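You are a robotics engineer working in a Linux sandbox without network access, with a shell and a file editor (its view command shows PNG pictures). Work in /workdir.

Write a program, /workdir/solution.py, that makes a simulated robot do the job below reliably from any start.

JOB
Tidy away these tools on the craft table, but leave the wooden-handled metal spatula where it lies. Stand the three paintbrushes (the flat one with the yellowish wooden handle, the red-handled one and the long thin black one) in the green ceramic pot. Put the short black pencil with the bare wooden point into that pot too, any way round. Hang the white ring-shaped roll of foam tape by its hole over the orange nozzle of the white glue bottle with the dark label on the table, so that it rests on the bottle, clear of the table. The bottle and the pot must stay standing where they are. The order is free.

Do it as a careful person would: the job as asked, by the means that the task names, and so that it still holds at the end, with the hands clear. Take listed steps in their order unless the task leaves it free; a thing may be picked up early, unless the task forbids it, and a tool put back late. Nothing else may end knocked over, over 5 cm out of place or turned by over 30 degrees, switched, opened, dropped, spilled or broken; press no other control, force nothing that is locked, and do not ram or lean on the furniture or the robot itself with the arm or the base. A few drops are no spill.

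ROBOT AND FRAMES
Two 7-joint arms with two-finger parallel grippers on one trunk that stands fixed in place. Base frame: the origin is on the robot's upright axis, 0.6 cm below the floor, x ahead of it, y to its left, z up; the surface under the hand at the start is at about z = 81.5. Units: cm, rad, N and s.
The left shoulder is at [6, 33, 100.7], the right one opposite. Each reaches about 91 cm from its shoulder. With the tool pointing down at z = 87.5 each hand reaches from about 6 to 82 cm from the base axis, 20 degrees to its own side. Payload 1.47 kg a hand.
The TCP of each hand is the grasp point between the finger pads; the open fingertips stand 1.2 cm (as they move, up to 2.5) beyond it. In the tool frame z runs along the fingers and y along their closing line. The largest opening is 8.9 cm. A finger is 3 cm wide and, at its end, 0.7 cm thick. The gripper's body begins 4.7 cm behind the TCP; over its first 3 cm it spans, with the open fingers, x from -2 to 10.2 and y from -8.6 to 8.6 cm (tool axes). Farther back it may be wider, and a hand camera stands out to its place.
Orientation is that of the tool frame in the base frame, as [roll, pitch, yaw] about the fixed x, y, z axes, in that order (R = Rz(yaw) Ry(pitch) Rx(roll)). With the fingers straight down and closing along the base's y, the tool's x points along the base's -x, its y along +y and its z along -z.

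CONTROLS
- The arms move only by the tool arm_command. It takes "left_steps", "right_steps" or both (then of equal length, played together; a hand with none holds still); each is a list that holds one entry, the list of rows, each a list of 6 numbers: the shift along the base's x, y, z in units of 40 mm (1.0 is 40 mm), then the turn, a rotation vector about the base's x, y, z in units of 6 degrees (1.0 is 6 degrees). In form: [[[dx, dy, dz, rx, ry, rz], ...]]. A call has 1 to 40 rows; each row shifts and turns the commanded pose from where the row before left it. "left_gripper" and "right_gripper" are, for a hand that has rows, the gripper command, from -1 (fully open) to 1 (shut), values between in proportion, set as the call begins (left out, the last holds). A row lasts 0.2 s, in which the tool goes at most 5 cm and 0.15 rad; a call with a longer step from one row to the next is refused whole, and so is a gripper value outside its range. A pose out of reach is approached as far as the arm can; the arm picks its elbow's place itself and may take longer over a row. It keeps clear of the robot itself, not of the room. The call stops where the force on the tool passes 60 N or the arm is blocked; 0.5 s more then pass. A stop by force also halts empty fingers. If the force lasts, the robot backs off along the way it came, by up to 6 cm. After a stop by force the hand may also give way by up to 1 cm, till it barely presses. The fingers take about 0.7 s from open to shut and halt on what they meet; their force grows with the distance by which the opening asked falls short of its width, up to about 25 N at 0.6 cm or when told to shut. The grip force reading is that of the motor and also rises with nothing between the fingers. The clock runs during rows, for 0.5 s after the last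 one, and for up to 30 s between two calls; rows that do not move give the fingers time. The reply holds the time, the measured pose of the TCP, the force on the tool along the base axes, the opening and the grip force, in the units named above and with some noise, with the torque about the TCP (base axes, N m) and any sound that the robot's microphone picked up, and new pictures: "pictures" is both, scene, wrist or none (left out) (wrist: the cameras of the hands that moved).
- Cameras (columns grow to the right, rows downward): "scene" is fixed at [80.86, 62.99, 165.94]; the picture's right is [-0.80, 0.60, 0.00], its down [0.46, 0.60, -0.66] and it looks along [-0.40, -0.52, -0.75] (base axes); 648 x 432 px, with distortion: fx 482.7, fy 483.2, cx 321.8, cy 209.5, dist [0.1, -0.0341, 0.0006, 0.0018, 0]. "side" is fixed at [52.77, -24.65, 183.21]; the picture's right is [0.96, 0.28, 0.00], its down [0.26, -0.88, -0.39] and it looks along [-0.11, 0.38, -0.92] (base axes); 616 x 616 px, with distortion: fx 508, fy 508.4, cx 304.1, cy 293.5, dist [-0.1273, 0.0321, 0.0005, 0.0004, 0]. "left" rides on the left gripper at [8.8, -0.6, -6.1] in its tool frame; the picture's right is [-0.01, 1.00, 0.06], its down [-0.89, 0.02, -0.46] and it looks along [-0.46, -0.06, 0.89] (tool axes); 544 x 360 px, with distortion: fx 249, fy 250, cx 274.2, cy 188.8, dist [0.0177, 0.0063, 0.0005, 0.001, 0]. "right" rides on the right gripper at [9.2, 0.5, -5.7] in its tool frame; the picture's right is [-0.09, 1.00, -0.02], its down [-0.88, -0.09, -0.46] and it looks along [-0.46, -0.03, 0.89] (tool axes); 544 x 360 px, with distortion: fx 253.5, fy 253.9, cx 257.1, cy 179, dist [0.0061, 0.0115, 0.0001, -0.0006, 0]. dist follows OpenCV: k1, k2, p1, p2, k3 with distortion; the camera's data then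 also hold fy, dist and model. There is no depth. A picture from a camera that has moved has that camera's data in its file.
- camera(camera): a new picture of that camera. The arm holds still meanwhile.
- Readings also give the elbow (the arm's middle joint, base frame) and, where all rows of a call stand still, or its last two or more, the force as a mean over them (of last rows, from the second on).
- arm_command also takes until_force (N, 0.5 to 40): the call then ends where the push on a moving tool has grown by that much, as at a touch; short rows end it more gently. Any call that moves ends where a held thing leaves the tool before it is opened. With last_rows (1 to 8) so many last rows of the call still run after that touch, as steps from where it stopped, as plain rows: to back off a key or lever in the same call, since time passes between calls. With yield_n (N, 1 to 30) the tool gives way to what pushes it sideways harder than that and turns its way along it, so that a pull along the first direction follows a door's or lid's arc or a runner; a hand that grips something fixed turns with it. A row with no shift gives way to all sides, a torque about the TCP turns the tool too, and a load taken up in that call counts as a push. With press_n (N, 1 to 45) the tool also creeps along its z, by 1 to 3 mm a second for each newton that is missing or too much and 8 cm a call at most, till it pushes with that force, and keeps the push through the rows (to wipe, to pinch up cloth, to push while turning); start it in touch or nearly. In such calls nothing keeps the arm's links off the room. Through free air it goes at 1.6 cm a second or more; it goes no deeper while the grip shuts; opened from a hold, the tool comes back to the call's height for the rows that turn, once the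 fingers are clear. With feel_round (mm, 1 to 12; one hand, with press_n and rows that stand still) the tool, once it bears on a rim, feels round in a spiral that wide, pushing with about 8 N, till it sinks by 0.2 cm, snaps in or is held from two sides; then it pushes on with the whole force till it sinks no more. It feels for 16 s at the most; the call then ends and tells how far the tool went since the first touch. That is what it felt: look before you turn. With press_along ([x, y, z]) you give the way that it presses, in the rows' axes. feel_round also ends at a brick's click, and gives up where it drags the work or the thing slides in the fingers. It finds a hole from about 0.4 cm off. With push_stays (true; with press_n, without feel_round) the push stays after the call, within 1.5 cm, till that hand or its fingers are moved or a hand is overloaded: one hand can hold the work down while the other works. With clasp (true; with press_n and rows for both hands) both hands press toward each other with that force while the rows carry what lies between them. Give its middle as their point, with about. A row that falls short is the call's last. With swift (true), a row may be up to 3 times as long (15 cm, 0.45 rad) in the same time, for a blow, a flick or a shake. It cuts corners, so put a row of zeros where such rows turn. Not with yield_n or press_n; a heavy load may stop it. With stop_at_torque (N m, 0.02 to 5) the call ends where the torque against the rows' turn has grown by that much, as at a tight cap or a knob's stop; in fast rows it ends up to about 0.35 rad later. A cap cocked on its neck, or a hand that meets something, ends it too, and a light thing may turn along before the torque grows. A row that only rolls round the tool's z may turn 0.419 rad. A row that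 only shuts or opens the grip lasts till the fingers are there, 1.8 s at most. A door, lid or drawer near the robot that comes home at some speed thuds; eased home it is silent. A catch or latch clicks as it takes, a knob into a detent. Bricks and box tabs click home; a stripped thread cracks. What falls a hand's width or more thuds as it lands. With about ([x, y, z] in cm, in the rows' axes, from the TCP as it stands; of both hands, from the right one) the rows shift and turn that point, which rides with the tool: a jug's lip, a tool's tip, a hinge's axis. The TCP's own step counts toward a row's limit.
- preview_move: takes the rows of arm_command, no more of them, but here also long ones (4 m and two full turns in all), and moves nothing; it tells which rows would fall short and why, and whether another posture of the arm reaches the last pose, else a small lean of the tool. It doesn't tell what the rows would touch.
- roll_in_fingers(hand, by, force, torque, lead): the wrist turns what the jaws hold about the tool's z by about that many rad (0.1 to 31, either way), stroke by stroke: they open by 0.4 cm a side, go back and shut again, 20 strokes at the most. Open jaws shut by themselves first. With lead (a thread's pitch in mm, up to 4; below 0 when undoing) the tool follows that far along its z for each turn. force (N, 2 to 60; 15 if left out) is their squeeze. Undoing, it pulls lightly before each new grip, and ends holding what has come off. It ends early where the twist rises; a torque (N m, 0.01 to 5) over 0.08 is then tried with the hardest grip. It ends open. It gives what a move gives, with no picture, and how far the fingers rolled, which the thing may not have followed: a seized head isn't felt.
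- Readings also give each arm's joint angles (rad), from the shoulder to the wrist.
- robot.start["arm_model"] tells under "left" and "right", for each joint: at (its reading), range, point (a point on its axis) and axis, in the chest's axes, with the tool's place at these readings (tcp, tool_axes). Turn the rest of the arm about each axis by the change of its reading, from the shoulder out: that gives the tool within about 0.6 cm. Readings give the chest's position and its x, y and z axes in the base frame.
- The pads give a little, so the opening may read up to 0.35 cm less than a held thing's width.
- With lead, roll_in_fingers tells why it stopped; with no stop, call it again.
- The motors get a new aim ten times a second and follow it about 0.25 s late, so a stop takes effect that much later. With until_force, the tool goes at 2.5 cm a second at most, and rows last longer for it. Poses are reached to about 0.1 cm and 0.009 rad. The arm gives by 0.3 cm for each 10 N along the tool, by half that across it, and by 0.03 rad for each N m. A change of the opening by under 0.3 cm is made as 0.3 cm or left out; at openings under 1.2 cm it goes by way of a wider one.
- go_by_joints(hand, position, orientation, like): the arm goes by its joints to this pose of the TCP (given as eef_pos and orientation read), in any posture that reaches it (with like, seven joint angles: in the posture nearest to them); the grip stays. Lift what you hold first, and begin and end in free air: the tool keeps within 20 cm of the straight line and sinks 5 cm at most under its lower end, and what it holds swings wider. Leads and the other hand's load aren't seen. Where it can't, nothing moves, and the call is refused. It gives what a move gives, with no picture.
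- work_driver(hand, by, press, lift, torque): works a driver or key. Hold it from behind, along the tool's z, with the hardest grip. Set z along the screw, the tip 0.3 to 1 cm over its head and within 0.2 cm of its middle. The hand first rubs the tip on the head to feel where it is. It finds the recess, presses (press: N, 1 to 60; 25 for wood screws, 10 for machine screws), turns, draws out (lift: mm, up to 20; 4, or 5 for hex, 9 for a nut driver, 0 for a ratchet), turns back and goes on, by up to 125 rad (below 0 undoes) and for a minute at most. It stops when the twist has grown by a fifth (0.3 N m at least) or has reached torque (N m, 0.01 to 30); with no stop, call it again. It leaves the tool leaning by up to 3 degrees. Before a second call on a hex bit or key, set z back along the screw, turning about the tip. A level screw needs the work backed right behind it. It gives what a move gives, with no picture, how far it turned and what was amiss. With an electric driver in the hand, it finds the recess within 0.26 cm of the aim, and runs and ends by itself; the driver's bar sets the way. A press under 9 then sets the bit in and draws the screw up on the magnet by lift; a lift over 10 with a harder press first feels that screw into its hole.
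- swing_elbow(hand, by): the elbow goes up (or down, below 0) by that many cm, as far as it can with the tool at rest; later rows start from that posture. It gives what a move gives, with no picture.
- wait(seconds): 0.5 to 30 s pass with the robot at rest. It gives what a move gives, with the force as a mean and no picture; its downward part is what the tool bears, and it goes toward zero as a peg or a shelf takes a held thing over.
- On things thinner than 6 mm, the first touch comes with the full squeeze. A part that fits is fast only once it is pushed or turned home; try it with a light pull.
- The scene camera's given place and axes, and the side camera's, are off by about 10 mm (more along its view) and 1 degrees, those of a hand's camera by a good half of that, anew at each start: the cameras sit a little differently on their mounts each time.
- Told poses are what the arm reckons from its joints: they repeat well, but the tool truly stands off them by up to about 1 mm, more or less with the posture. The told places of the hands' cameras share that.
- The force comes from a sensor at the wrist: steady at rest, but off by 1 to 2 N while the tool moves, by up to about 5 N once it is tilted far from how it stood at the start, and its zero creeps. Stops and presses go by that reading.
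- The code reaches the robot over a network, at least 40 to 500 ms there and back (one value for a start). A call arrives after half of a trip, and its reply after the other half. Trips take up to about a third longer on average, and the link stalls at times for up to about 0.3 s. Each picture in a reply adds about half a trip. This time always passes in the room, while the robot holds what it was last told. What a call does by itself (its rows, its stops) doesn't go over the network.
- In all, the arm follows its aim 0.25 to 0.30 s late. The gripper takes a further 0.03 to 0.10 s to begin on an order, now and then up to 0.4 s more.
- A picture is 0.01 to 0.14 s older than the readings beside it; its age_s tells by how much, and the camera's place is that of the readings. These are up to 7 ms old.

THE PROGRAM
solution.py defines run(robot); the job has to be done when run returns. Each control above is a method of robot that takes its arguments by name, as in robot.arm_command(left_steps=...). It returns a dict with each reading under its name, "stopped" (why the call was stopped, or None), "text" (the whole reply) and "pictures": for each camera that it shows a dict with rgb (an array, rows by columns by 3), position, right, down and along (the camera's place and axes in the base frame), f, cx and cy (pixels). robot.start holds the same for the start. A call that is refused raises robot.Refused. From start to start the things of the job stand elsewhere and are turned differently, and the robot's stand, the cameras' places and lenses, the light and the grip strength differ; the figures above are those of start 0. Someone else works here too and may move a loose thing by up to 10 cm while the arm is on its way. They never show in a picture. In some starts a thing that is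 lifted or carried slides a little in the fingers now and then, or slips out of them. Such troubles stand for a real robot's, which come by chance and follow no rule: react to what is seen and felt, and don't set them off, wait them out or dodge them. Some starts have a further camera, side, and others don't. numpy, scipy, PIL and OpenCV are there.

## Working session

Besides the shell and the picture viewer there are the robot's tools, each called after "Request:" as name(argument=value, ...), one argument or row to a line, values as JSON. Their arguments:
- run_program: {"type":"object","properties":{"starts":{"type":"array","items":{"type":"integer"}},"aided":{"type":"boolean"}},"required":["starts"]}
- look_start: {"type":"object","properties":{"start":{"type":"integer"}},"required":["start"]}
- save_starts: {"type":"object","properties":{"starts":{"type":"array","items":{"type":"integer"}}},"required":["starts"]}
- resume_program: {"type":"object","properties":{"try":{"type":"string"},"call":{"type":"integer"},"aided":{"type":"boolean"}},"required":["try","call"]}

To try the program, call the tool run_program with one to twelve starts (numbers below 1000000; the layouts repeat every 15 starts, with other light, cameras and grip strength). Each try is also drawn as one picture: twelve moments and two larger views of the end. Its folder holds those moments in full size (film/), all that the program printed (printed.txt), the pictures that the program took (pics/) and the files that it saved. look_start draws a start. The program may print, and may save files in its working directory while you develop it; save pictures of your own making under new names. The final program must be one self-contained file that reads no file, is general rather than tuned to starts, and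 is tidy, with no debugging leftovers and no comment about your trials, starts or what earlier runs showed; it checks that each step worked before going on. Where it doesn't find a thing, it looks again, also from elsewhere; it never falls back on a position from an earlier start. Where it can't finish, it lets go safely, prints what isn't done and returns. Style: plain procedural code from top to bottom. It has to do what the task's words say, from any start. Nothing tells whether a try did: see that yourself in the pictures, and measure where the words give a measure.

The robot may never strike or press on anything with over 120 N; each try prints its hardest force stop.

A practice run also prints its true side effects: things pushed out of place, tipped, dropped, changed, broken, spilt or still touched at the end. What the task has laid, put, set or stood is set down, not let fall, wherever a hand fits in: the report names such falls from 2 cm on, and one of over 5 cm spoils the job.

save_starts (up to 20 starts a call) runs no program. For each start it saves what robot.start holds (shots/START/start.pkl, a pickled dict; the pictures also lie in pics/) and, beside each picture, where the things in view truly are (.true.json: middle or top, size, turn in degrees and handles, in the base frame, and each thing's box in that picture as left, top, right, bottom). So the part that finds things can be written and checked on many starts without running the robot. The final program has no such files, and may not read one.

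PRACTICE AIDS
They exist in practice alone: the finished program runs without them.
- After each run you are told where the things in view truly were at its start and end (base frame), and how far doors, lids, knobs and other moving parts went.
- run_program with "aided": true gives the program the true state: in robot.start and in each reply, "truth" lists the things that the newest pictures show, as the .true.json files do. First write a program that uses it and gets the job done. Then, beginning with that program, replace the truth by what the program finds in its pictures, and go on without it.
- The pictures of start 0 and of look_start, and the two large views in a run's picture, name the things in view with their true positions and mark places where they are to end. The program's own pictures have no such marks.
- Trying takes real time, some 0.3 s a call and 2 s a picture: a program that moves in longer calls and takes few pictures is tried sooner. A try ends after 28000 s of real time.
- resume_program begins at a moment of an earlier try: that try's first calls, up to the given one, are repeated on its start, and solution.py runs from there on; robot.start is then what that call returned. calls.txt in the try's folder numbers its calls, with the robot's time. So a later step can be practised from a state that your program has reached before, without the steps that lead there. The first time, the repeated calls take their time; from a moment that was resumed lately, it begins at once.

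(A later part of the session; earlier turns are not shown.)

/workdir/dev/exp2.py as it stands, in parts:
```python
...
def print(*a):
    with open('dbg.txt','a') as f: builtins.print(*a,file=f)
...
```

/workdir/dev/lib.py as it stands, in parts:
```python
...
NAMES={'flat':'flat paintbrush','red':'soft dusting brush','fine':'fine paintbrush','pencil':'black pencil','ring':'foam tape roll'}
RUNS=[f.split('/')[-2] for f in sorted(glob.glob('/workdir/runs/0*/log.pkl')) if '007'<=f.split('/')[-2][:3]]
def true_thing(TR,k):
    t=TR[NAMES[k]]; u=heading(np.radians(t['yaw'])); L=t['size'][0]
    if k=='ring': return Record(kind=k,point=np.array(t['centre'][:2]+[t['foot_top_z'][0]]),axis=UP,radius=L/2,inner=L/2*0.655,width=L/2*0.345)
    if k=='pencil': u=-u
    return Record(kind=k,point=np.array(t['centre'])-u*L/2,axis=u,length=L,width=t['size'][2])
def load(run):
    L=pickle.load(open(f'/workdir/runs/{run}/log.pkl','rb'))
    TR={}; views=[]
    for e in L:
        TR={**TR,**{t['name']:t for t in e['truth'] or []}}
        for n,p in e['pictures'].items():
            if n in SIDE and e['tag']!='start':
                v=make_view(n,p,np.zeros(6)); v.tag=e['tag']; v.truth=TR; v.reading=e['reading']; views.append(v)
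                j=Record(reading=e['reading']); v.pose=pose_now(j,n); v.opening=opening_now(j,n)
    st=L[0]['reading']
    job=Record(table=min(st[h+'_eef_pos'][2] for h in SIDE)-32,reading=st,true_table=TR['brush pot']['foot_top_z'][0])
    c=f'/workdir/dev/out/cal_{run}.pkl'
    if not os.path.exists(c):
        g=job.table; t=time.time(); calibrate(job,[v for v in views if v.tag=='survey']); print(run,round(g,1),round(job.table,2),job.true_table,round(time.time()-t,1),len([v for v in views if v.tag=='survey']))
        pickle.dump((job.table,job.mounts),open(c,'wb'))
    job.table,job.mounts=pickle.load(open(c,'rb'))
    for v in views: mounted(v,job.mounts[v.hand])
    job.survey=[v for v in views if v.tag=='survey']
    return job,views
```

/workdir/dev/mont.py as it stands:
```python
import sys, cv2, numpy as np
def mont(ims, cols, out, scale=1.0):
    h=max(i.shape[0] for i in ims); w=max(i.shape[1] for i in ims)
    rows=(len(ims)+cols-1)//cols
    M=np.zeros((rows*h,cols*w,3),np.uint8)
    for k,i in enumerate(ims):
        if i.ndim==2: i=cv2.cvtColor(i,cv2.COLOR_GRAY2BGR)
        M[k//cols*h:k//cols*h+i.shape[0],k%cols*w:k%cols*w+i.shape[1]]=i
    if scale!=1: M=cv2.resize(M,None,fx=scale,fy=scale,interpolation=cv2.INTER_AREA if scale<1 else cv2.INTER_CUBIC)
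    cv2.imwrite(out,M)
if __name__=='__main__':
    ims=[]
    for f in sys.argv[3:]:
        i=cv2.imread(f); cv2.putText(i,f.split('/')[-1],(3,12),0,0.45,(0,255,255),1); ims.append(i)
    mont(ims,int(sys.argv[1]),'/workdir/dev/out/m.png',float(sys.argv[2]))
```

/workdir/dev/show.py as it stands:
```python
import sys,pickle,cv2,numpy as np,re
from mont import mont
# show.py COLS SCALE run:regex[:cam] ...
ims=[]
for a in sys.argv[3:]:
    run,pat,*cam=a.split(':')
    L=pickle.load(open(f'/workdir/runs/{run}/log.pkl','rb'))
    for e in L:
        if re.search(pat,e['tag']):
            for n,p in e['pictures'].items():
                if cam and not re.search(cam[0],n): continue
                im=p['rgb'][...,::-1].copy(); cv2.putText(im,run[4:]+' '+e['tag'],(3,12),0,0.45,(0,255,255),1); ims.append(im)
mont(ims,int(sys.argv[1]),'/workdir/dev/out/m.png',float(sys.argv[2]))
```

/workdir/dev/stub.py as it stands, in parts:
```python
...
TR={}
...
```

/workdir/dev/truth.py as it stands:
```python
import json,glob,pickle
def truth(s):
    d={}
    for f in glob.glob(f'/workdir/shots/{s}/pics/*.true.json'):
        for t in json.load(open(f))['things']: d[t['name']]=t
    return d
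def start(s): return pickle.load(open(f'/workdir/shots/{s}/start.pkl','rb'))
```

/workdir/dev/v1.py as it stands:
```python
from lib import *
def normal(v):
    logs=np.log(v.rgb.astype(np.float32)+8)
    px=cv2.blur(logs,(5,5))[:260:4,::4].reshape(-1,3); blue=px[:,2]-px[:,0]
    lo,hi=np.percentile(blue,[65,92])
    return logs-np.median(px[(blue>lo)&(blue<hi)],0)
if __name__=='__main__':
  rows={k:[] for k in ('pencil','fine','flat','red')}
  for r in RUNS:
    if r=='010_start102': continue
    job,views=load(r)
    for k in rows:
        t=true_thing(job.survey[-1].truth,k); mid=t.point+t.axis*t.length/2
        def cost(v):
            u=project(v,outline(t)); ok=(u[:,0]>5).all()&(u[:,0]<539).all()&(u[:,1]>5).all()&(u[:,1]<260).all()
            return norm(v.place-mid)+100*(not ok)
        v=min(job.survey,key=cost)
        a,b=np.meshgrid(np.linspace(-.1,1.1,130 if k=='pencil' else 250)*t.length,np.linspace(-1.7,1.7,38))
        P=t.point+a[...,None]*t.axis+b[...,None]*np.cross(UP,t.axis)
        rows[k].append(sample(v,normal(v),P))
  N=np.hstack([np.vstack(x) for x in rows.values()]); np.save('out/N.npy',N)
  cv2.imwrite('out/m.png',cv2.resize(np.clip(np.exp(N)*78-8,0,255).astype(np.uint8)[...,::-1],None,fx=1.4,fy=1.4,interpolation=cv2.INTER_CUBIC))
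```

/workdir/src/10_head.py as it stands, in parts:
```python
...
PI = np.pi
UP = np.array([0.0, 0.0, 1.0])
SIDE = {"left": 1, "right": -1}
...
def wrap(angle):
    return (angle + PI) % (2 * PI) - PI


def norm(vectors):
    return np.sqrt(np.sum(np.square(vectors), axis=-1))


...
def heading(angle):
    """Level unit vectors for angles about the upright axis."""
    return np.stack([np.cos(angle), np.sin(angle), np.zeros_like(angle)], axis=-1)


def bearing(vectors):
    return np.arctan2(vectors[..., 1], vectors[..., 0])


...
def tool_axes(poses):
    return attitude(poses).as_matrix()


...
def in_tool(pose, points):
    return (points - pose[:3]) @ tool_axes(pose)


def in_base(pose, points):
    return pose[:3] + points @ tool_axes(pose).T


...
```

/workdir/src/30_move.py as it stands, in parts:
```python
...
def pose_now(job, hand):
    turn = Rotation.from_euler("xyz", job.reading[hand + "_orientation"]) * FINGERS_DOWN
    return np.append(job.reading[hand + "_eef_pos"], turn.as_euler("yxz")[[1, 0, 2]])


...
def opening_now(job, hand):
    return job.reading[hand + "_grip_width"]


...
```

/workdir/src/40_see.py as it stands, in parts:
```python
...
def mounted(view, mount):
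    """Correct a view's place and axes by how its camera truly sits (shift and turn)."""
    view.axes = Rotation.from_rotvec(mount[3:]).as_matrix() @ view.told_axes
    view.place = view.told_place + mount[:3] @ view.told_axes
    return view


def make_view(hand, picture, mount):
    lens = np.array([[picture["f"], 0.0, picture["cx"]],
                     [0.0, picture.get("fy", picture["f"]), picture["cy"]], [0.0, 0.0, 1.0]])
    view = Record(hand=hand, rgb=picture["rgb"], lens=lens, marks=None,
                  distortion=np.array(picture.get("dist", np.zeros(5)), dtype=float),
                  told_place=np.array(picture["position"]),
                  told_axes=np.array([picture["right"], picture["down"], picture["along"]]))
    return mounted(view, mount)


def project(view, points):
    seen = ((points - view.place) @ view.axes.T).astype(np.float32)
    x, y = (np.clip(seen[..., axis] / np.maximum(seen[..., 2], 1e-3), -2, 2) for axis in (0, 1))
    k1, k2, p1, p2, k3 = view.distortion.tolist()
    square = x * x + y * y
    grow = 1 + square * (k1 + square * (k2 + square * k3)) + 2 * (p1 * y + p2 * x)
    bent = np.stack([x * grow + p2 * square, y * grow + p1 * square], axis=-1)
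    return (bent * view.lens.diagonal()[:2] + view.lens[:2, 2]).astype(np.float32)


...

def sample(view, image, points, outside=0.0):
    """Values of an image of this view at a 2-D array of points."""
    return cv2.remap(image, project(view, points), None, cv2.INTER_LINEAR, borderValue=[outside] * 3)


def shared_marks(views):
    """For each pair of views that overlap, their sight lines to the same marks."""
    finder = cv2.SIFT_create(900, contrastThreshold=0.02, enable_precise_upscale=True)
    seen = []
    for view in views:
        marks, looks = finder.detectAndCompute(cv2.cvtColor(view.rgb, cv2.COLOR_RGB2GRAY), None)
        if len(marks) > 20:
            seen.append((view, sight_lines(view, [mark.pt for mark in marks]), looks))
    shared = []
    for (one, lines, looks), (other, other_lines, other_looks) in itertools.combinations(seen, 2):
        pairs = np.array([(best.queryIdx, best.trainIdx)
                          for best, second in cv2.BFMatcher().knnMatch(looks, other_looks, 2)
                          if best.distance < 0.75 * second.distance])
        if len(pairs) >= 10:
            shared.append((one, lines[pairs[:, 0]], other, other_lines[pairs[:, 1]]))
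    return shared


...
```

```bash
cd /workdir/dev && cat > v3.py <<'E'
from lib import *
from v1 import normal
rows=[];R=[]
for r in RUNS:
    if r=='010_start102': continue
    job,views=load(r); row=[]; T=views[0].truth
    R.append([T[n]['size'][0]/T['brush pot']['size'][2] for n in list(NAMES.values())+['brush pot']])
    for tag in ('pencil hover','pencil down'):
        vs=[v for v in views if v.tag.startswith(tag)]
        if not vs: row.append(np.zeros((50,400,3),np.uint8)); continue
        v=vs[-1]; t=true_thing(v.truth,'pencil')
        a,b=np.meshgrid(np.linspace(-.15,1.35,200)*t.length,np.linspace(-1.7,1.7,50))
        P=t.point+a[...,None]*t.axis+b[...,None]*np.cross(UP,t.axis)
        N=sample(v,normal(v),P); w=cv2.GaussianBlur(N[...,0]-N[...,2],(0,0),1.5)
        row+=[np.clip(np.exp(N)*100-8,0,255).astype(np.uint8)[...,::-1],cv2.cvtColor(np.clip(w*700+60,0,255).astype(np.uint8),cv2.COLOR_GRAY2BGR)]
    rows.append(np.hstack(row))
cv2.imwrite('out/m.png',cv2.resize(np.vstack(rows),None,fx=1.2,fy=1.2))
R=np.array(R); np.set_printoptions(precision=3); print(R.min(0),R.mean(0),R.max(0),sep='\n')
E
python v3.py
```

```text
[1.989 1.777 1.883 0.949 0.776 0.755]
[1.999 1.786 1.894 0.956 0.802 0.758]
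[2.011 1.795 1.909 0.966 0.833 0.763]
```

View /workdir/dev/out/m.png

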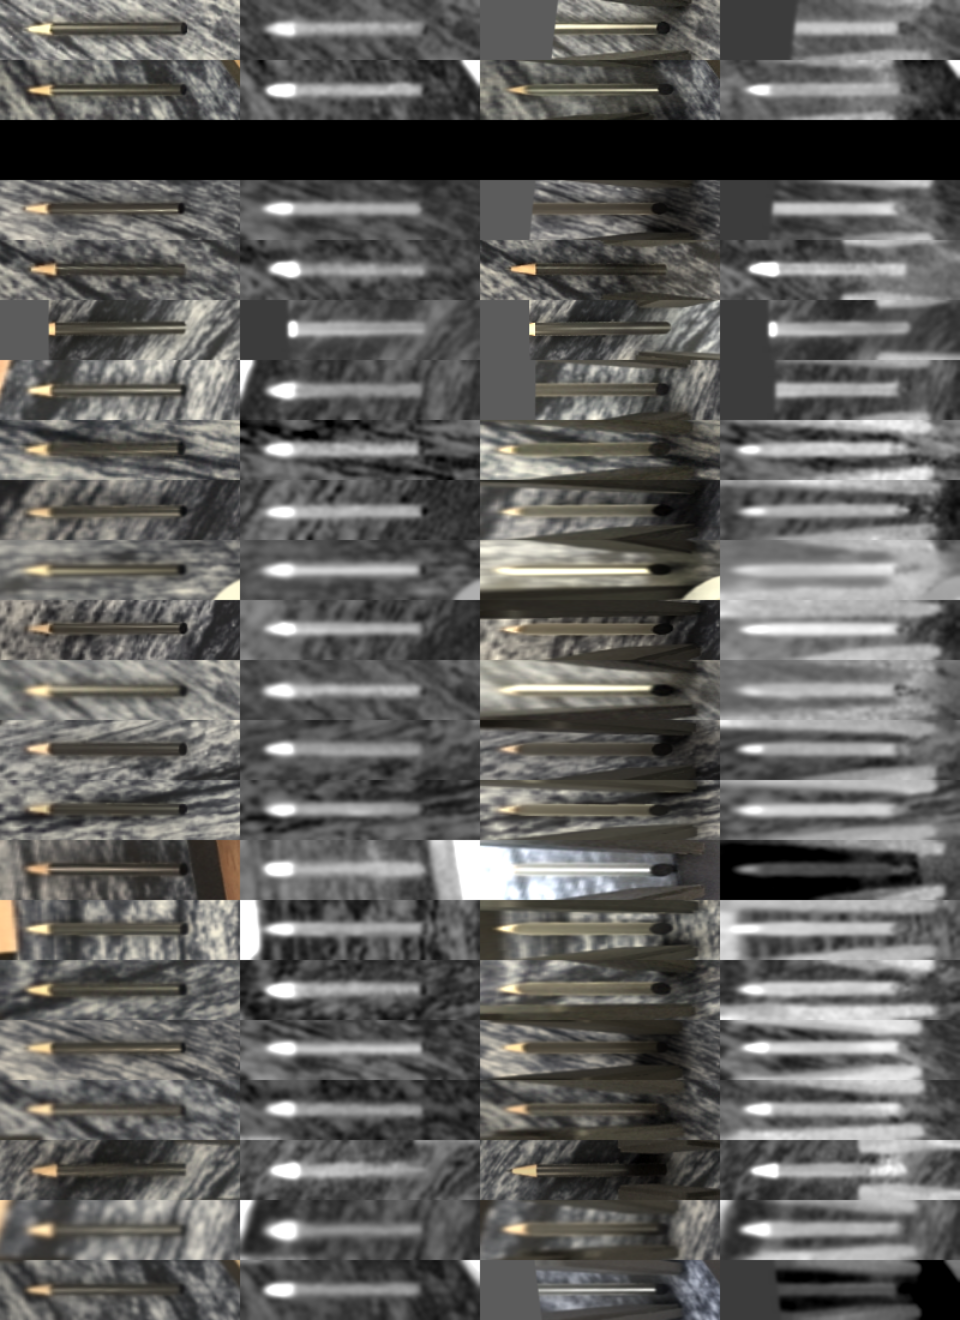

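```bash
cd /workdir/dev
cat > v4.py <<'E'
from lib import *
for r in RUNS[1::4]:
    job,views=load(r)
    for h in SIDE:
        out=[]
        for v in job.survey:
            if v.hand!=h: continue
            X,Y=np.mgrid[42:62:.5,-30:40:.5]; P=np.dstack([X,Y,X*0+job.table])
            N=np.log(v.rgb.astype(np.float32)+8); N[260:]=np.nan; N=sample(v,N,P,np.nan).reshape(-1,3)
            out.append([np.nanmedian(N.mean(1)),np.nanmedian(N[:,0]-N[:,1]),np.nanmedian(N[:,1]-N[:,2])])
        out=np.array(out); print(r,h,out.mean(0),out.std(0).round(3)*10)
E
python v4.py; python show.py 4 0.6 '010_start113:(ring|pencil|fine|red) after:left|right' '010_start114:(pencil|fine|red) after:left|right'
```

```text
008_start10 left [ 4.82 -0.02 -0.14] [0.81 0.01 0.08]
008_start10 right [ 4.8   0.07 -0.08] [0.92 0.02 0.07]
008_start8 left [ 4.76 -0.05 -0.04] [1.12 0.04 0.09]
008_start8 right [ 4.86 -0.01 -0.02] [0.81 0.05 0.1 ]
009_start103 left [nan nan nan] [nan nan nan]
009_start103 right [ 4.73 -0.09 -0.13] [2.3  0.13 0.37]
009_start107 left [ 4.86  0.02 -0.16] [0.77 0.03 0.16]
009_start107 right [ 4.82 -0.03 -0.09] [0.66 0.04 0.1 ]
010_start102 left [ 4.71 -0.11 -0.12] [1.17 0.05 0.06]
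010_start102 right [nan nan nan] [nan nan nan]
010_start114 left [ 4.69 -0.07 -0.05] [2.08 0.3  0.48]
010_start114 right [nan nan nan] [nan nan nan]/workdir/dev/v4.py:10: RuntimeWarning: All-NaN slice encountered
  out.append([np.nanmedian(N.mean(1)),np.nanmedian(N[:,0]-N[:,1]),np.nanmedian(N[:,1]-N[:,2])])
```

View /workdir/dev/out/m.png

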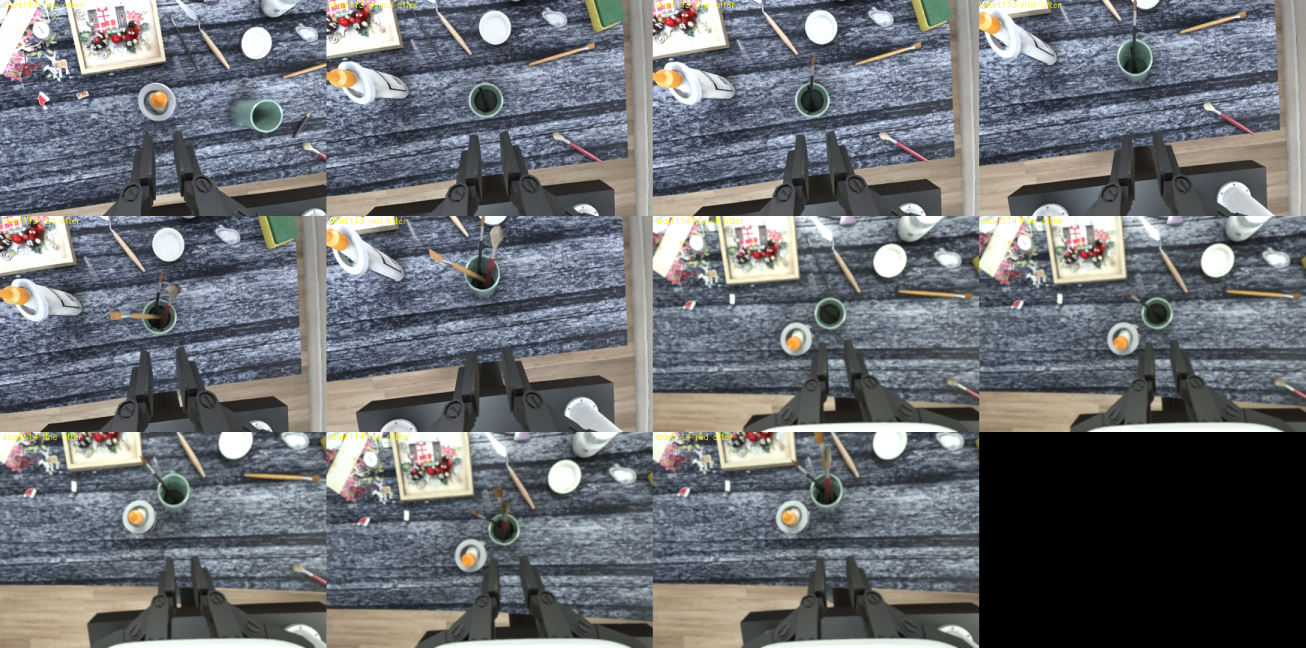

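```bash
cd /workdir && python - <<'E'
def sub(f,a,b):
    s=open(f).read(); assert a in s,(f,a); open(f,'w').write(s.replace(a,b))
f='src/40_see.py'
s=open(f).read()
a=s.index('def make_view'); b=s.index('def project')
s=s[:a]+'''def make_view(job, hand, picture):
    """A picture with its camera. Its tones are in logs: lightness (a tenth of it), red over
    green and green over blue, with a fourth layer that is zero where the hand is in the way."""
    red, green, blue = cv2.split(np.log(cv2.GaussianBlur(np.float32(picture["rgb"]), (3, 3), 0.6) + 8))
    lens = np.array([[picture["f"], 0.0, picture["cx"]],
                     [0.0, picture.get("fy", picture["f"]), picture["cy"]], [0.0, 0.0, 1.0]])
    view = Record(hand=hand, rgb=picture["rgb"], lens=lens,
                  distortion=np.array(picture.get("dist", np.zeros(5)), dtype=float),
                  told_place=np.array(picture["position"]),
                  told_axes=np.array([picture["right"], picture["down"], picture["along"]]),
                  tones=np.dstack([(red + green + blue) / 30, red - green, green - blue,
                                   np.ones_like(red)]) - job.table_tones[hand])
    pose, inner = pose_now(job, hand), opening_now(job, hand) / 2
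    finger = [(inner - 0.1, 2.6), (inner + 1.2, 2.6), (inner - 0.1, -2.0), (inner + 1.8, -2.0)]
    link = [(inner, -0.7), (inner + 2.8, -0.7), (0.0, -4.0), (inner + 6.5, -4.5)]
    solids = [[(x, side * y, z) for x in (-1.7, 1.7) for y, z in part]
              for part in (finger, link) for side in (-1, 1)]
    solids.append(list(itertools.product((-3.0, 3.0), (-6.0, 6.0), (-4.5, -6.0))))
    return without(mounted(view, job.mounts[hand]), [in_base(pose, np.array(solid)) for solid in solids])


'''+s[b:]
a=s.index('def sample'); b=s.index('def shared_marks')
s=s[:a]+'''def without(view, solids):
    """The view with the outlines of some convex solids blanked."""
    tones = view.tones.copy()
    for corners in solids:
        cv2.fillConvexPoly(tones, cv2.convexHull(np.int32(project(view, corners))), 0)
    return Record(**{**vars(view), "tones": tones})


def look_up(image, pixels):
    values = cv2.remap(image, np.float32(pixels).reshape(len(pixels), -1, 2), None, cv2.INTER_LINEAR)
    return values.reshape(*pixels.shape[:-1], -1)


def mean_tones(sums):
    return sums[..., :3] / np.where(sums[..., 3:] > 1e-4, sums[..., 3:], np.float32("nan"))


def tone_sums(views, points):
    return sum(look_up(view.tones, project(view, points))
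               * np.float32(40 / norm(points - view.place))[..., None] ** 6 for view in views)


def reader_of(views):
    """A function that tells the tones at points, near views counting most; NaN where unseen."""
    return lambda points: mean_tones(tone_sums(views, points))


'''+s[b:]
s+='''def balance(job, views):
    """Take all tones against that of the blue-grey table top, as each camera shows it."""
    for hand in SIDE:
        own = [view for view in views if view.hand == hand]
        tones = np.concatenate([cv2.blur(view.tones, (5, 5))[::5, ::5].reshape(-1, 4) for view in own])
        tones = tones[tones[:, 3] > 0.99]
        bluer = tones[warmth(tones) < np.percentile(warmth(tones), 45)]
        table_tone = np.median(bluer, axis=0) * np.float32([1, 1, 1, 0])
        job.table_tones[hand] = job.table_tones[hand] + table_tone
        for view in own:
            view.tones -= table_tone * view.tones[..., 3:]


def warmth(tones):
    return tones[..., 1] + tones[..., 2]


'''
open(f,'w').write(s)
sub('dev/lib.py','''v=make_view(n,p,np.zeros(6)); v.tag''','''v=make_view(Record(reading=e['reading'],mounts=mounts,table_tones=dict(left=0,right=0)),n,p); v.tag''')
sub('dev/lib.py','''    TR={}; views=[]
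''','''    TR={}; views=[]; c=f'/workdir/dev/out/cal_{run}.pkl'
    mounts=pickle.load(open(c,'rb'))[1] if os.path.exists(c) else dict(left=np.zeros(6),right=np.zeros(6))
''')
sub('dev/lib.py','''    return job,views''','''    job.table_tones=dict(left=0,right=0); balance(job,job.survey)
    for v in views:
        if v.tag!='survey': v.tones-=job.table_tones[v.hand]*v.tones[...,3:]
    return job,views
def paint(t):
    l,a,b=np.moveaxis(np.nan_to_num(t[...,:3],nan=-1),-1,0); g=l*10+(b-a)/3
    return np.ascontiguousarray(np.clip(np.exp(np.stack([g-b,g,g+a],-1))*80-8,0,255).astype(np.uint8))
def true_targets(job,TR):
    t=TR['brush pot']; job.pot=Record(top=np.array(t['centre'][:2]+[t['foot_top_z'][1]]),radius=t['size'][0]/2,inner=t['size'][0]/2*0.87)
    t=TR['glue bottle']; job.bottle=Record(top=np.array(t['centre'][:2]+[t['foot_top_z'][1]]))''')
E
cat > src/50_find.py <<'E'
# ---------------------------------------------------------------- finding things
#
# Things are recognised as stripes whose tone differs from that on both their flanks.

def level_grid(low, high, step, height):
    x, y = np.mgrid[low[0]:high[0]:step, low[1]:high[1]:step]
    return np.dstack([x, y, np.full_like(x, height)])


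def circle(count):
    return heading(np.arange(count) * 2 * PI / count)


def peaks(points, values, least, most):
    """The points at which a map of values has its highest local peaks."""
    rows, columns = np.nonzero((values == ndimage.maximum_filter(values, 7)) & (values > least))
    return points[rows, columns][np.argsort(-values[rows, columns])[:most]]


def climb(score, start, steps):
    """The nearest peak of a score."""
    simplex = np.vstack([start, start + np.diag(steps)])
    options = {"initial_simplex": simplex, "xatol": 0.005, "fatol": 1e-3}
    return minimize(lambda guess: -score(guess), start, method="Nelder-Mead", options=options).x


def stripe_gain(read, middles, edges, tones):
    """How many times the expected tones stripes show against their flanks, and how far off hue.

    The edges lead from the middles of the stripes to their borders."""
    across = np.array([-2.0, -1.3, -0.8, -0.3, 0.3, 0.8, 1.3, 2.0])[:, None]
    seen = np.moveaxis(read(middles[..., None, :] + across * edges[..., None, :]), -2, 0)
    left, right = (sum(seen[2:6]) / 4 - sum(flank) / 2 for flank in (seen[:2], seen[6:]))
    weaker = np.isnan(right[..., 0]) | (np.sum((left - right) * tones, axis=-1) < 0)
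    contrast = np.where(weaker[..., None], left, right)
    gain = np.sum(contrast * tones, axis=-1) / norm(tones) ** 2
    return gain, norm(contrast - gain[..., None] * tones) / norm(tones)


def likeness(gain, off_hue):
    """From 0 to 1; a third where nothing is seen."""
    alike = np.exp(-np.log(np.maximum(gain, 1e-3)) ** 2 - (off_hue / 0.5) ** 2)
    return np.nan_to_num(alike, nan=0.33)


def rod_gains(read, kind, points, axes, edges, length):
    """Stripe gains (rod, part, station) of many supposed rods."""
    parts = RODS[kind].parts
    along = length * np.array([np.linspace(start, end, 13)[1::2] for start, end, _, _ in parts])
    widths = np.array([width for _, _, width, _ in parts])[:, None, None]
    tones = np.float32([tone for _, _, _, tone in parts])[:, None]
    return stripe_gain(read, points[:, None, None] + along[..., None] * axes[:, None, None],
                       widths / 2 * edges[:, None, None], tones)


def upright_solids(job):
    """Convex outlines of the pot and of the bottle."""
    deep, tall = job.pot.top[2] - job.table, job.bottle.top[2] - job.table
    shapes = [(job.pot.top, [(0.0, job.pot.radius + 0.2), (deep, job.pot.radius)]),
              (job.bottle.top, [(0.0, 0.05 * tall), (0.4 * tall, 0.2 * tall), (tall, 0.15 * tall)])]
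    return [np.vstack([top - below * UP + radius * circle(16) for below, radius in rims])
            for top, rims in shapes]


def table_map(job, views, low, high):
    """What lies on the table, as seen from straight above."""
    step = 0.15
    points = level_grid(low, high, step, job.table + 0.42)
    sums = tone_sums((without(view, upright_solids(job)) for view in views), points)
    return Record(points=points, step=step, tones=np.nan_to_num(mean_tones(sums)),
                  read=lambda at: mean_tones(look_up(sums, (at - points[0, 0])[..., 1::-1] / step)))


def find_rod(job, chart, kind):
    """Try each yellowish spot as the rod's bristles or point, with the rod in all directions."""
    model = RODS[kind]
    length = model.length * (job.pot.top[2] - job.table)
    real = np.array([0 < (start + end) / 2 < 1 for start, end, _, _ in model.parts])

    def gains(middles, angles):
        axes = heading(angles)
        return rod_gains(chart.read, kind, middles - axes * length / 2, axes, np.cross(UP, axes), length)

    def resemblance(middles, angles):
        alike = likeness(*gains(middles, angles)).mean(axis=2)
        return np.prod(alike[:, real], axis=1) ** (1 / real.sum()) * (1 - 0.3 * alike[:, ~real].max(axis=1))

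    def fit(guess):
        gain = gains(np.append(guess[:2], height)[None], guess[2:] / length)[0][0]
        return np.nanmean(np.tanh(np.nan_to_num(gain, nan=0.3)), axis=1) @ np.where(real, 1.0, -0.7)

    yellow = chart.tones[..., 2]
    spots = cv2.GaussianBlur(yellow, (0, 0), 2.5) - cv2.GaussianBlur(yellow, (0, 0), 8)
    height, angles = chart.points[0, 0, 2], np.arange(-PI, PI, 0.5 / length)
    tried = []
    for spot in peaks(chart.points, spots, 0.04, 600):
        middles = spot + (0.5 - model.spot) * length * heading(angles)
        scores = resemblance(middles, angles)
        tried.append((scores.max(), *middles[scores.argmax(), :2], angles[scores.argmax()] * length))
    found = []
    for _, *guess in sorted(tried)[-8:]:
        x, y, turn = climb(fit, np.array(guess), [0.3, 0.3, 0.5])
        middle, axis = np.array([x, y, height]), heading(turn / length)
        found.append(Record(kind=kind, point=middle - axis * length / 2, axis=axis, length=length,
                            width=model.width, sure=resemblance(middle[None], np.array([turn / length]))[0]))
    return sorted(found, key=lambda rod: -rod.sure)


E
cat >> src/10_head.py <<'E'
RODS = {
    "pencil": Record(length=0.956, width=0.7, spot=0.12, parts=[
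        (-0.12, 0.02, 0.6, (0.05, 0.09, 0.17)), (0.05, 0.18, 0.6, (0.05, 0.09, 0.17)),
        (0.18, 0.6, 0.7, (-0.005, 0.035, 0.08)), (0.6, 1.0, 0.7, (-0.005, 0.035, 0.08)),
        (1.0, 1.2, 0.7, (-0.005, 0.035, 0.08))]),
    "fine": Record(length=1.894, width=0.6, spot=0.945, parts=[
        (-0.1, 0.0, 0.5, (-0.005, 0.03, 0.06)), (0.0, 0.4, 0.5, (-0.005, 0.03, 0.06)), (0.4, 0.775, 0.6, (-0.005, 0.035, 0.07)),
        (0.775, 0.9, 0.5, (0.03, 0.035, 0.07)), (0.9, 0.99, 0.6, (-0.01, 0.2, 0.23)), (1.0, 1.08, 0.6, (-0.01, 0.2, 0.23))]),
    "flat": Record(length=2.0, width=0.9, spot=0.95, parts=[
        (-0.1, 0.0, 0.8, (0.05, 0.22, 0.5)), (0.0, 0.4, 0.8, (0.05, 0.22, 0.5)), (0.4, 0.78, 0.9, (0.05, 0.22, 0.5)),
        (0.79, 0.89, 0.9, (0.05, 0.05, 0.12)), (0.9, 1.0, 1.4, (0.02, 0.3, 0.62)), (1.0, 1.08, 1.4, (0.02, 0.3, 0.62))]),
    "red": Record(length=1.786, width=1.1, spot=0.92, parts=[
        (-0.1, 0.0, 0.9, (0.0, 0.62, 0.08)), (0.0, 0.34, 0.95, (0.0, 0.62, 0.08)), (0.34, 0.68, 1.1, (0.0, 0.62, 0.08)),
        (0.69, 0.82, 0.9, (0.055, 0.05, 0.12)), (0.84, 1.0, 1.9, (0.055, 0.1, 0.23)), (1.0, 1.08, 1.9, (0.055, 0.1, 0.23))]),
}


E
cd dev && cat > v5.py <<'E'
from lib import *
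G={k:[] for k in RODS}
for r in RUNS:
    if len(sys.argv)>1 and not any(r.endswith(a) for a in sys.argv[1:]): continue
    job,views=load(r); T=job.survey[-1].truth; true_targets(job,T)
    t0=time.time(); chart=table_map(job,job.survey,(18,-55),(98,58)); out=[r,round(time.time()-t0,1)]
    cv2.imwrite(f'out/map_{r}.png',paint(chart.tones))
    for k in RODS:
        t=true_thing(T,k); F=find_rod(job,chart,k); f=F[0]
        mid=lambda t:t.point+t.axis*t.length/2
        d=mid(f)-mid(t); other=[g.sure for g in F if norm(mid(g)-mid(t))>1.5]+[0]
        out.append(f'| {k} {f.sure:.2f}/{other[0]:.2f} {d@t.axis:+.2f} {d@np.cross(UP,t.axis):+.2f} {np.degrees(wrap(bearing(f.axis)-bearing(t.axis))):+.1f}')
        G[k].append(np.nanmedian(rod_gains(chart.read,k,f.point[None],f.axis[None],np.cross(UP,f.axis)[None],f.length),axis=3)[:,0])
    print(*out,round(time.time()-t0,1),flush=True)
for k in G: print(k,np.nanmedian(G[k],0))
E
python v5.py
```

```text
007_start0 0.7 | pencil 0.64/0.52 -0.05 -0.08 -0.4 | fine 0.70/0.43 +0.05 -0.06 -0.2 | flat 0.73/0.38 -0.13 -0.04 -0.1 | red 0.66/0.34 -0.05 +0.02 +0.3 6.4
008_start10 0.5 | pencil 0.69/0.40 -0.15 -0.01 -0.0 | fine 0.68/0.35 +0.08 -0.02 +0.1 | flat 0.67/0.32 -0.07 +0.03 +0.3 | red 0.79/0.34 -0.06 -0.07 -0.2 4.9
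008_start4 0.6 | pencil 0.64/0.53 -0.18 -0.07 -0.7 | fine 0.67/0.30 +0.13 -0.06 +0.0 | flat 0.79/0.32 +0.00 +0.05 -0.3 | red 0.81/0.36 -0.11 -0.04 -0.5 5.8
008_start6 0.5 | pencil 0.65/0.41 -0.03 -0.12 +0.3 | fine 0.64/0.37 -0.03 +0.12 +0.4 | flat 0.85/0.32 -0.09 -0.09 -0.1 | red 0.82/0.33 -0.07 +0.10 -0.0 3.5
008_start7 0.5 | pencil 0.50/0.33 -0.11 +0.13 +1.2 | fine 0.62/0.31 -0.13 -0.03 -0.2 | flat 0.78/0.34 -0.05 +0.12 -0.1 | red 0.80/0.38 -0.01 -0.10 -0.1 4.1
008_start8 0.5 | pencil 0.48/0.40 -0.13 -0.13 -0.5 | fine 0.71/0.34 +0.19 -0.06 +0.1 | flat 0.58/0.40 +0.07 +0.18 +0.3 | red 0.74/0.32 +0.22 -0.03 +0.3 4.0
008_start9 0.4 | pencil 0.60/0.56 +0.07 +0.06 -0.9 | fine 0.67/0.43 +0.09 +0.01 +0.3 | flat 0.75/0.50 -0.10 +0.04 -0.1 | red 0.74/0.32 +0.00 +0.10 +0.2 3.7
009_start101 0.5 | pencil 0.65/0.49 -0.12 -0.01 -0.3 | fine 0.74/0.30 +0.05 +0.14 +0.5 | flat 0.80/0.32 +0.03 +0.06 +0.2 | red 0.80/0.33 -0.24 +0.01 -0.8 4.6
009_start102 0.5 | pencil 0.59/0.59 -16.97 -12.57 -66.3 | fine 0.62/0.50 +0.04 -0.02 +0.2 | flat 0.67/0.32 -0.08 +0.09 -0.3 | red 0.35/0.35 +0.23 -19.02 +175.9 3.5
009_start103 0.7 | pencil 0.67/0.37 +0.02 +0.12 +0.7 | fine 0.71/0.30 +0.06 -0.08 -0.2 | flat 0.82/0.36 +0.03 +0.03 +0.3 | red 0.85/0.36 +0.07 -0.03 +0.0 6.0
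009_start104 0.7 | pencil 0.72/0.46 -0.00 -0.03 +0.3 | fine 0.58/0.34 +0.15 +0.03 +0.1 | flat 0.81/0.37 +0.08 -0.01 +0.1 | red 0.80/0.32 -0.01 +0.00 +0.3 5.0
009_start105 0.7 | pencil 0.59/0.59 -0.15 -0.06 -0.5 | fine 0.65/0.45 +0.07 -0.00 -0.1 | flat 0.71/0.37 +0.01 -0.01 -0.1 | red 0.76/0.38 +0.06 +0.03 +0.4 4.5
009_start106 0.5 | pencil 0.57/0.42 -0.06 -0.01 +0.1 | fine 0.63/0.32 +0.05 +0.00 +0.3 | flat 0.62/0.43 -0.05 -0.04 +0.4 | red 0.62/0.34 -0.07 +0.03 +0.3 4.0
009_start107 0.5 | pencil 0.52/0.50 +0.00 -0.02 -0.3 | fine 0.62/0.30 +0.09 -0.13 -0.5 | flat 0.68/0.42 +0.27 +0.04 +0.4 | red 0.79/0.33 +0.06 -0.08 +0.4 3.6
009_start108 0.5 | pencil 0.59/0.47 -0.19 -0.04 +0.7 | fine 0.67/0.33 +0.21 -0.00 +0.7 | flat 0.59/0.42 -0.14 -0.07 +0.2 | red 0.76/0.36 -0.07 +0.12 +0.4 4.9
009_start109 0.7 | pencil 0.72/0.60 -0.10 -0.09 -0.6 | fine 0.67/0.50 +0.21 +0.04 +0.3 | flat 0.74/0.35 +0.04 +0.00 -0.2 | red 0.80/0.38 -0.03 -0.04 -0.2 6.6
009_start110 0.5 | pencil 0.67/0.37 -0.00 +0.00 -0.7 | fine 0.63/0.30 +0.09 -0.09 +0.5 | flat 0.89/0.30 +0.05 +0.06 -0.4 | red 0.80/0.33 +0.14 -0.01 -0.0 4.4
010_start102 0.5 | pencil 0.58/0.58 -17.02 -12.66 -65.9 | fine 0.64/0.30 +0.20 -0.03 +0.3 | flat 0.68/0.33 -0.10 +0.15 -0.3 | red 0.35/0.35 -10.67 -17.17 -151.6 3.6
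010_start111 0.5 | pencil 0.69/0.35 -0.00 +0.04 +0.3 | fine 0.72/0.30 +0.09 -0.07 +0.3 | flat 0.89/0.30 +0.01 -0.01 -0.2 | red 0.86/0.35 -0.08 +0.03 -0.1 4.3
010_start112 0.6 | pencil 0.53/0.49 -0.09 +0.10 +1.2 | fine 0.64/0.45 +0.02 -0.05 -0.2 | flat 0.79/0.30 -0.03 +0.05 -0.1 | red 0.76/0.34 -0.09 -0.02 +0.0 5.8
010_start113 0.5 | pencil 0.51/0.44 -0.05 -0.06 -0.2 | fine 0.69/0.30 +0.08 -0.01 +0.1 | flat 0.80/0.31 -0.06 +0.04 +0.5 | red 0.82/0.34 +0.04 +0.06 +0.2 4.6
010_start114 0.5 | pencil 0.54/0.54 +33.82 -16.48 +100.8 | fine 0.53/0.30 +0.17 +0.02 +0.5 | flat 0.75/0.30 -0.06 +0.07 +0.1 | red 0.80/0.38 +0.00 +0.05 +0.3 3.8
010_start115 0.5 | pencil 0.64/0.50 -0.11 -0.07 +0.7 | fine 0.57/0.32 +0.02 +0.00 -0.1 | flat 0.60/0.30 -0.01 -0.04 +0.3 | red 0.74/0.30 -0.00 +0.08 -0.1 4.0
pencil [[-0.04  0.68  0.67  0.61 -0.05]
 [ 0.05  0.14  0.24  0.23  0.14]]
fine [[-0.03  0.7   0.62  0.76  0.63 -0.02]
 [ 0.14  0.17  0.31  0.14  0.06  0.03]]
flat [[-0.01  0.54  0.64  0.74  0.81 -0.  ]
 [ 0.04  0.1   0.08  0.09  0.06  0.03]]
red [[-0.    0.64  0.75  0.72  0.82 -0.  ]
 [ 0.03  0.09  0.1   0.12  0.09  0.08]]/workdir/dev/v5.py:13: RuntimeWarning: All-NaN slice encountered
  G[k].append(np.nanmedian(rod_gains(chart.read,k,f.point[None],f.axis[None],np.cross(UP,f.axis)[None],f.length),axis=3)[:,0])
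```

```bash
cd /workdir/dev && python mont.py 2 0.85 out/map_009_start102.png out/map_010_start114.png out/map_009_start105.png out/map_008_start8.png
```

```text
(no output)
```

View /workdir/dev/out/m.png

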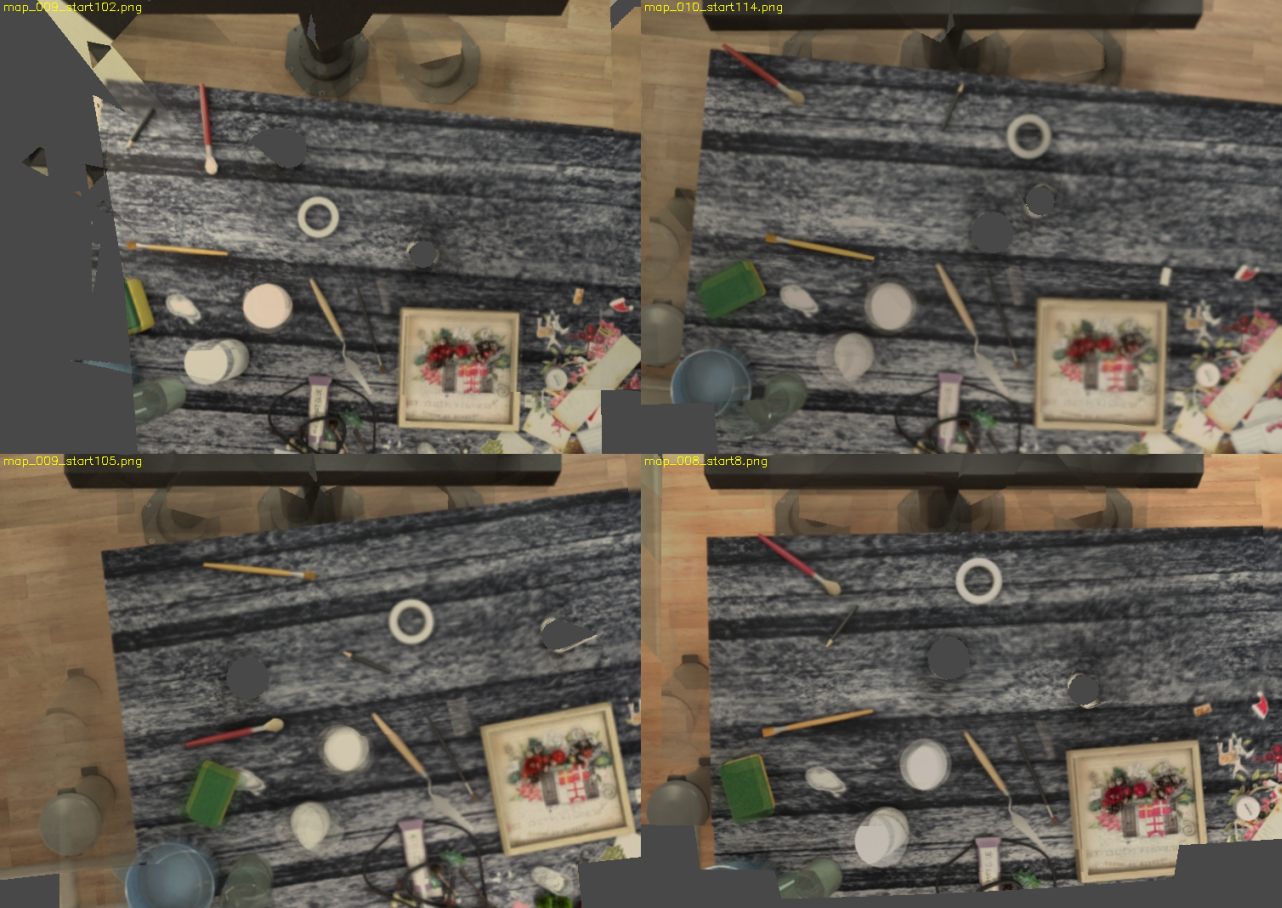

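```bash
cd /workdir/dev && cat > v6.py <<'E'
from lib import *
from truth import start
A=[]
def add(st,pics,name):
    for h in SIDE:
        p=pics[h]; ps=pose_now(Record(reading=st),h)
        A.append([*in_tool(ps,np.array(p['position'])),*(np.array(p['along'])@tool_axes(ps)),p['f'],*p['rgb'].shape[:2],*p.get('dist',[0]*5)[:2]])
        if name=='009_start102' or p.get('model')!='opencv' and len(A)<3: print(name,h,np.array(A[-1]),p.get('model'),p.get('dist'))
for s in range(20): st=start(s); add(st,st['pictures'],s)
for r in RUNS:
    e=pickle.load(open(f'/workdir/runs/{r}/log.pkl','rb'))[0]; add(e['reading'],e['pictures'],r)
A=np.array(A); print(A.min(0),A.mean(0),A.max(0),sep='\n')
E
python v6.py
```

```text
0 left [  8.62  -0.62  -6.    -0.46  -0.06   0.89 249.   360.   544.     0.02   0.01] radial [0.02 0.01 0.   0.   0.  ]
0 right [  9.25   0.59  -5.69  -0.46  -0.03   0.89 253.5  360.   544.     0.01   0.01] radial [ 0.01  0.01  0.   -0.    0.  ]
009_start102 left [  8.65   0.56  -5.69  -0.55  -0.01   0.83 223.8  360.   544.    -0.    -0.  ] radial [-0. -0.  0.  0.  0.]
009_start102 right [  8.87  -0.08  -5.84  -0.58  -0.06   0.81 260.4  360.   544.    -0.    -0.02] radial [-0.   -0.02  0.    0.    0.  ]
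[  8.23  -0.65  -6.34  -0.59  -0.07   0.81 195.2  360.   544.    -0.02  -0.03]
[  8.81   0.09  -5.93  -0.52   0.     0.85 227.9  360.   544.     0.02  -0.01]
[  9.46   0.74  -5.62  -0.44   0.07   0.9  260.4  360.   544.     0.06   0.03]
```

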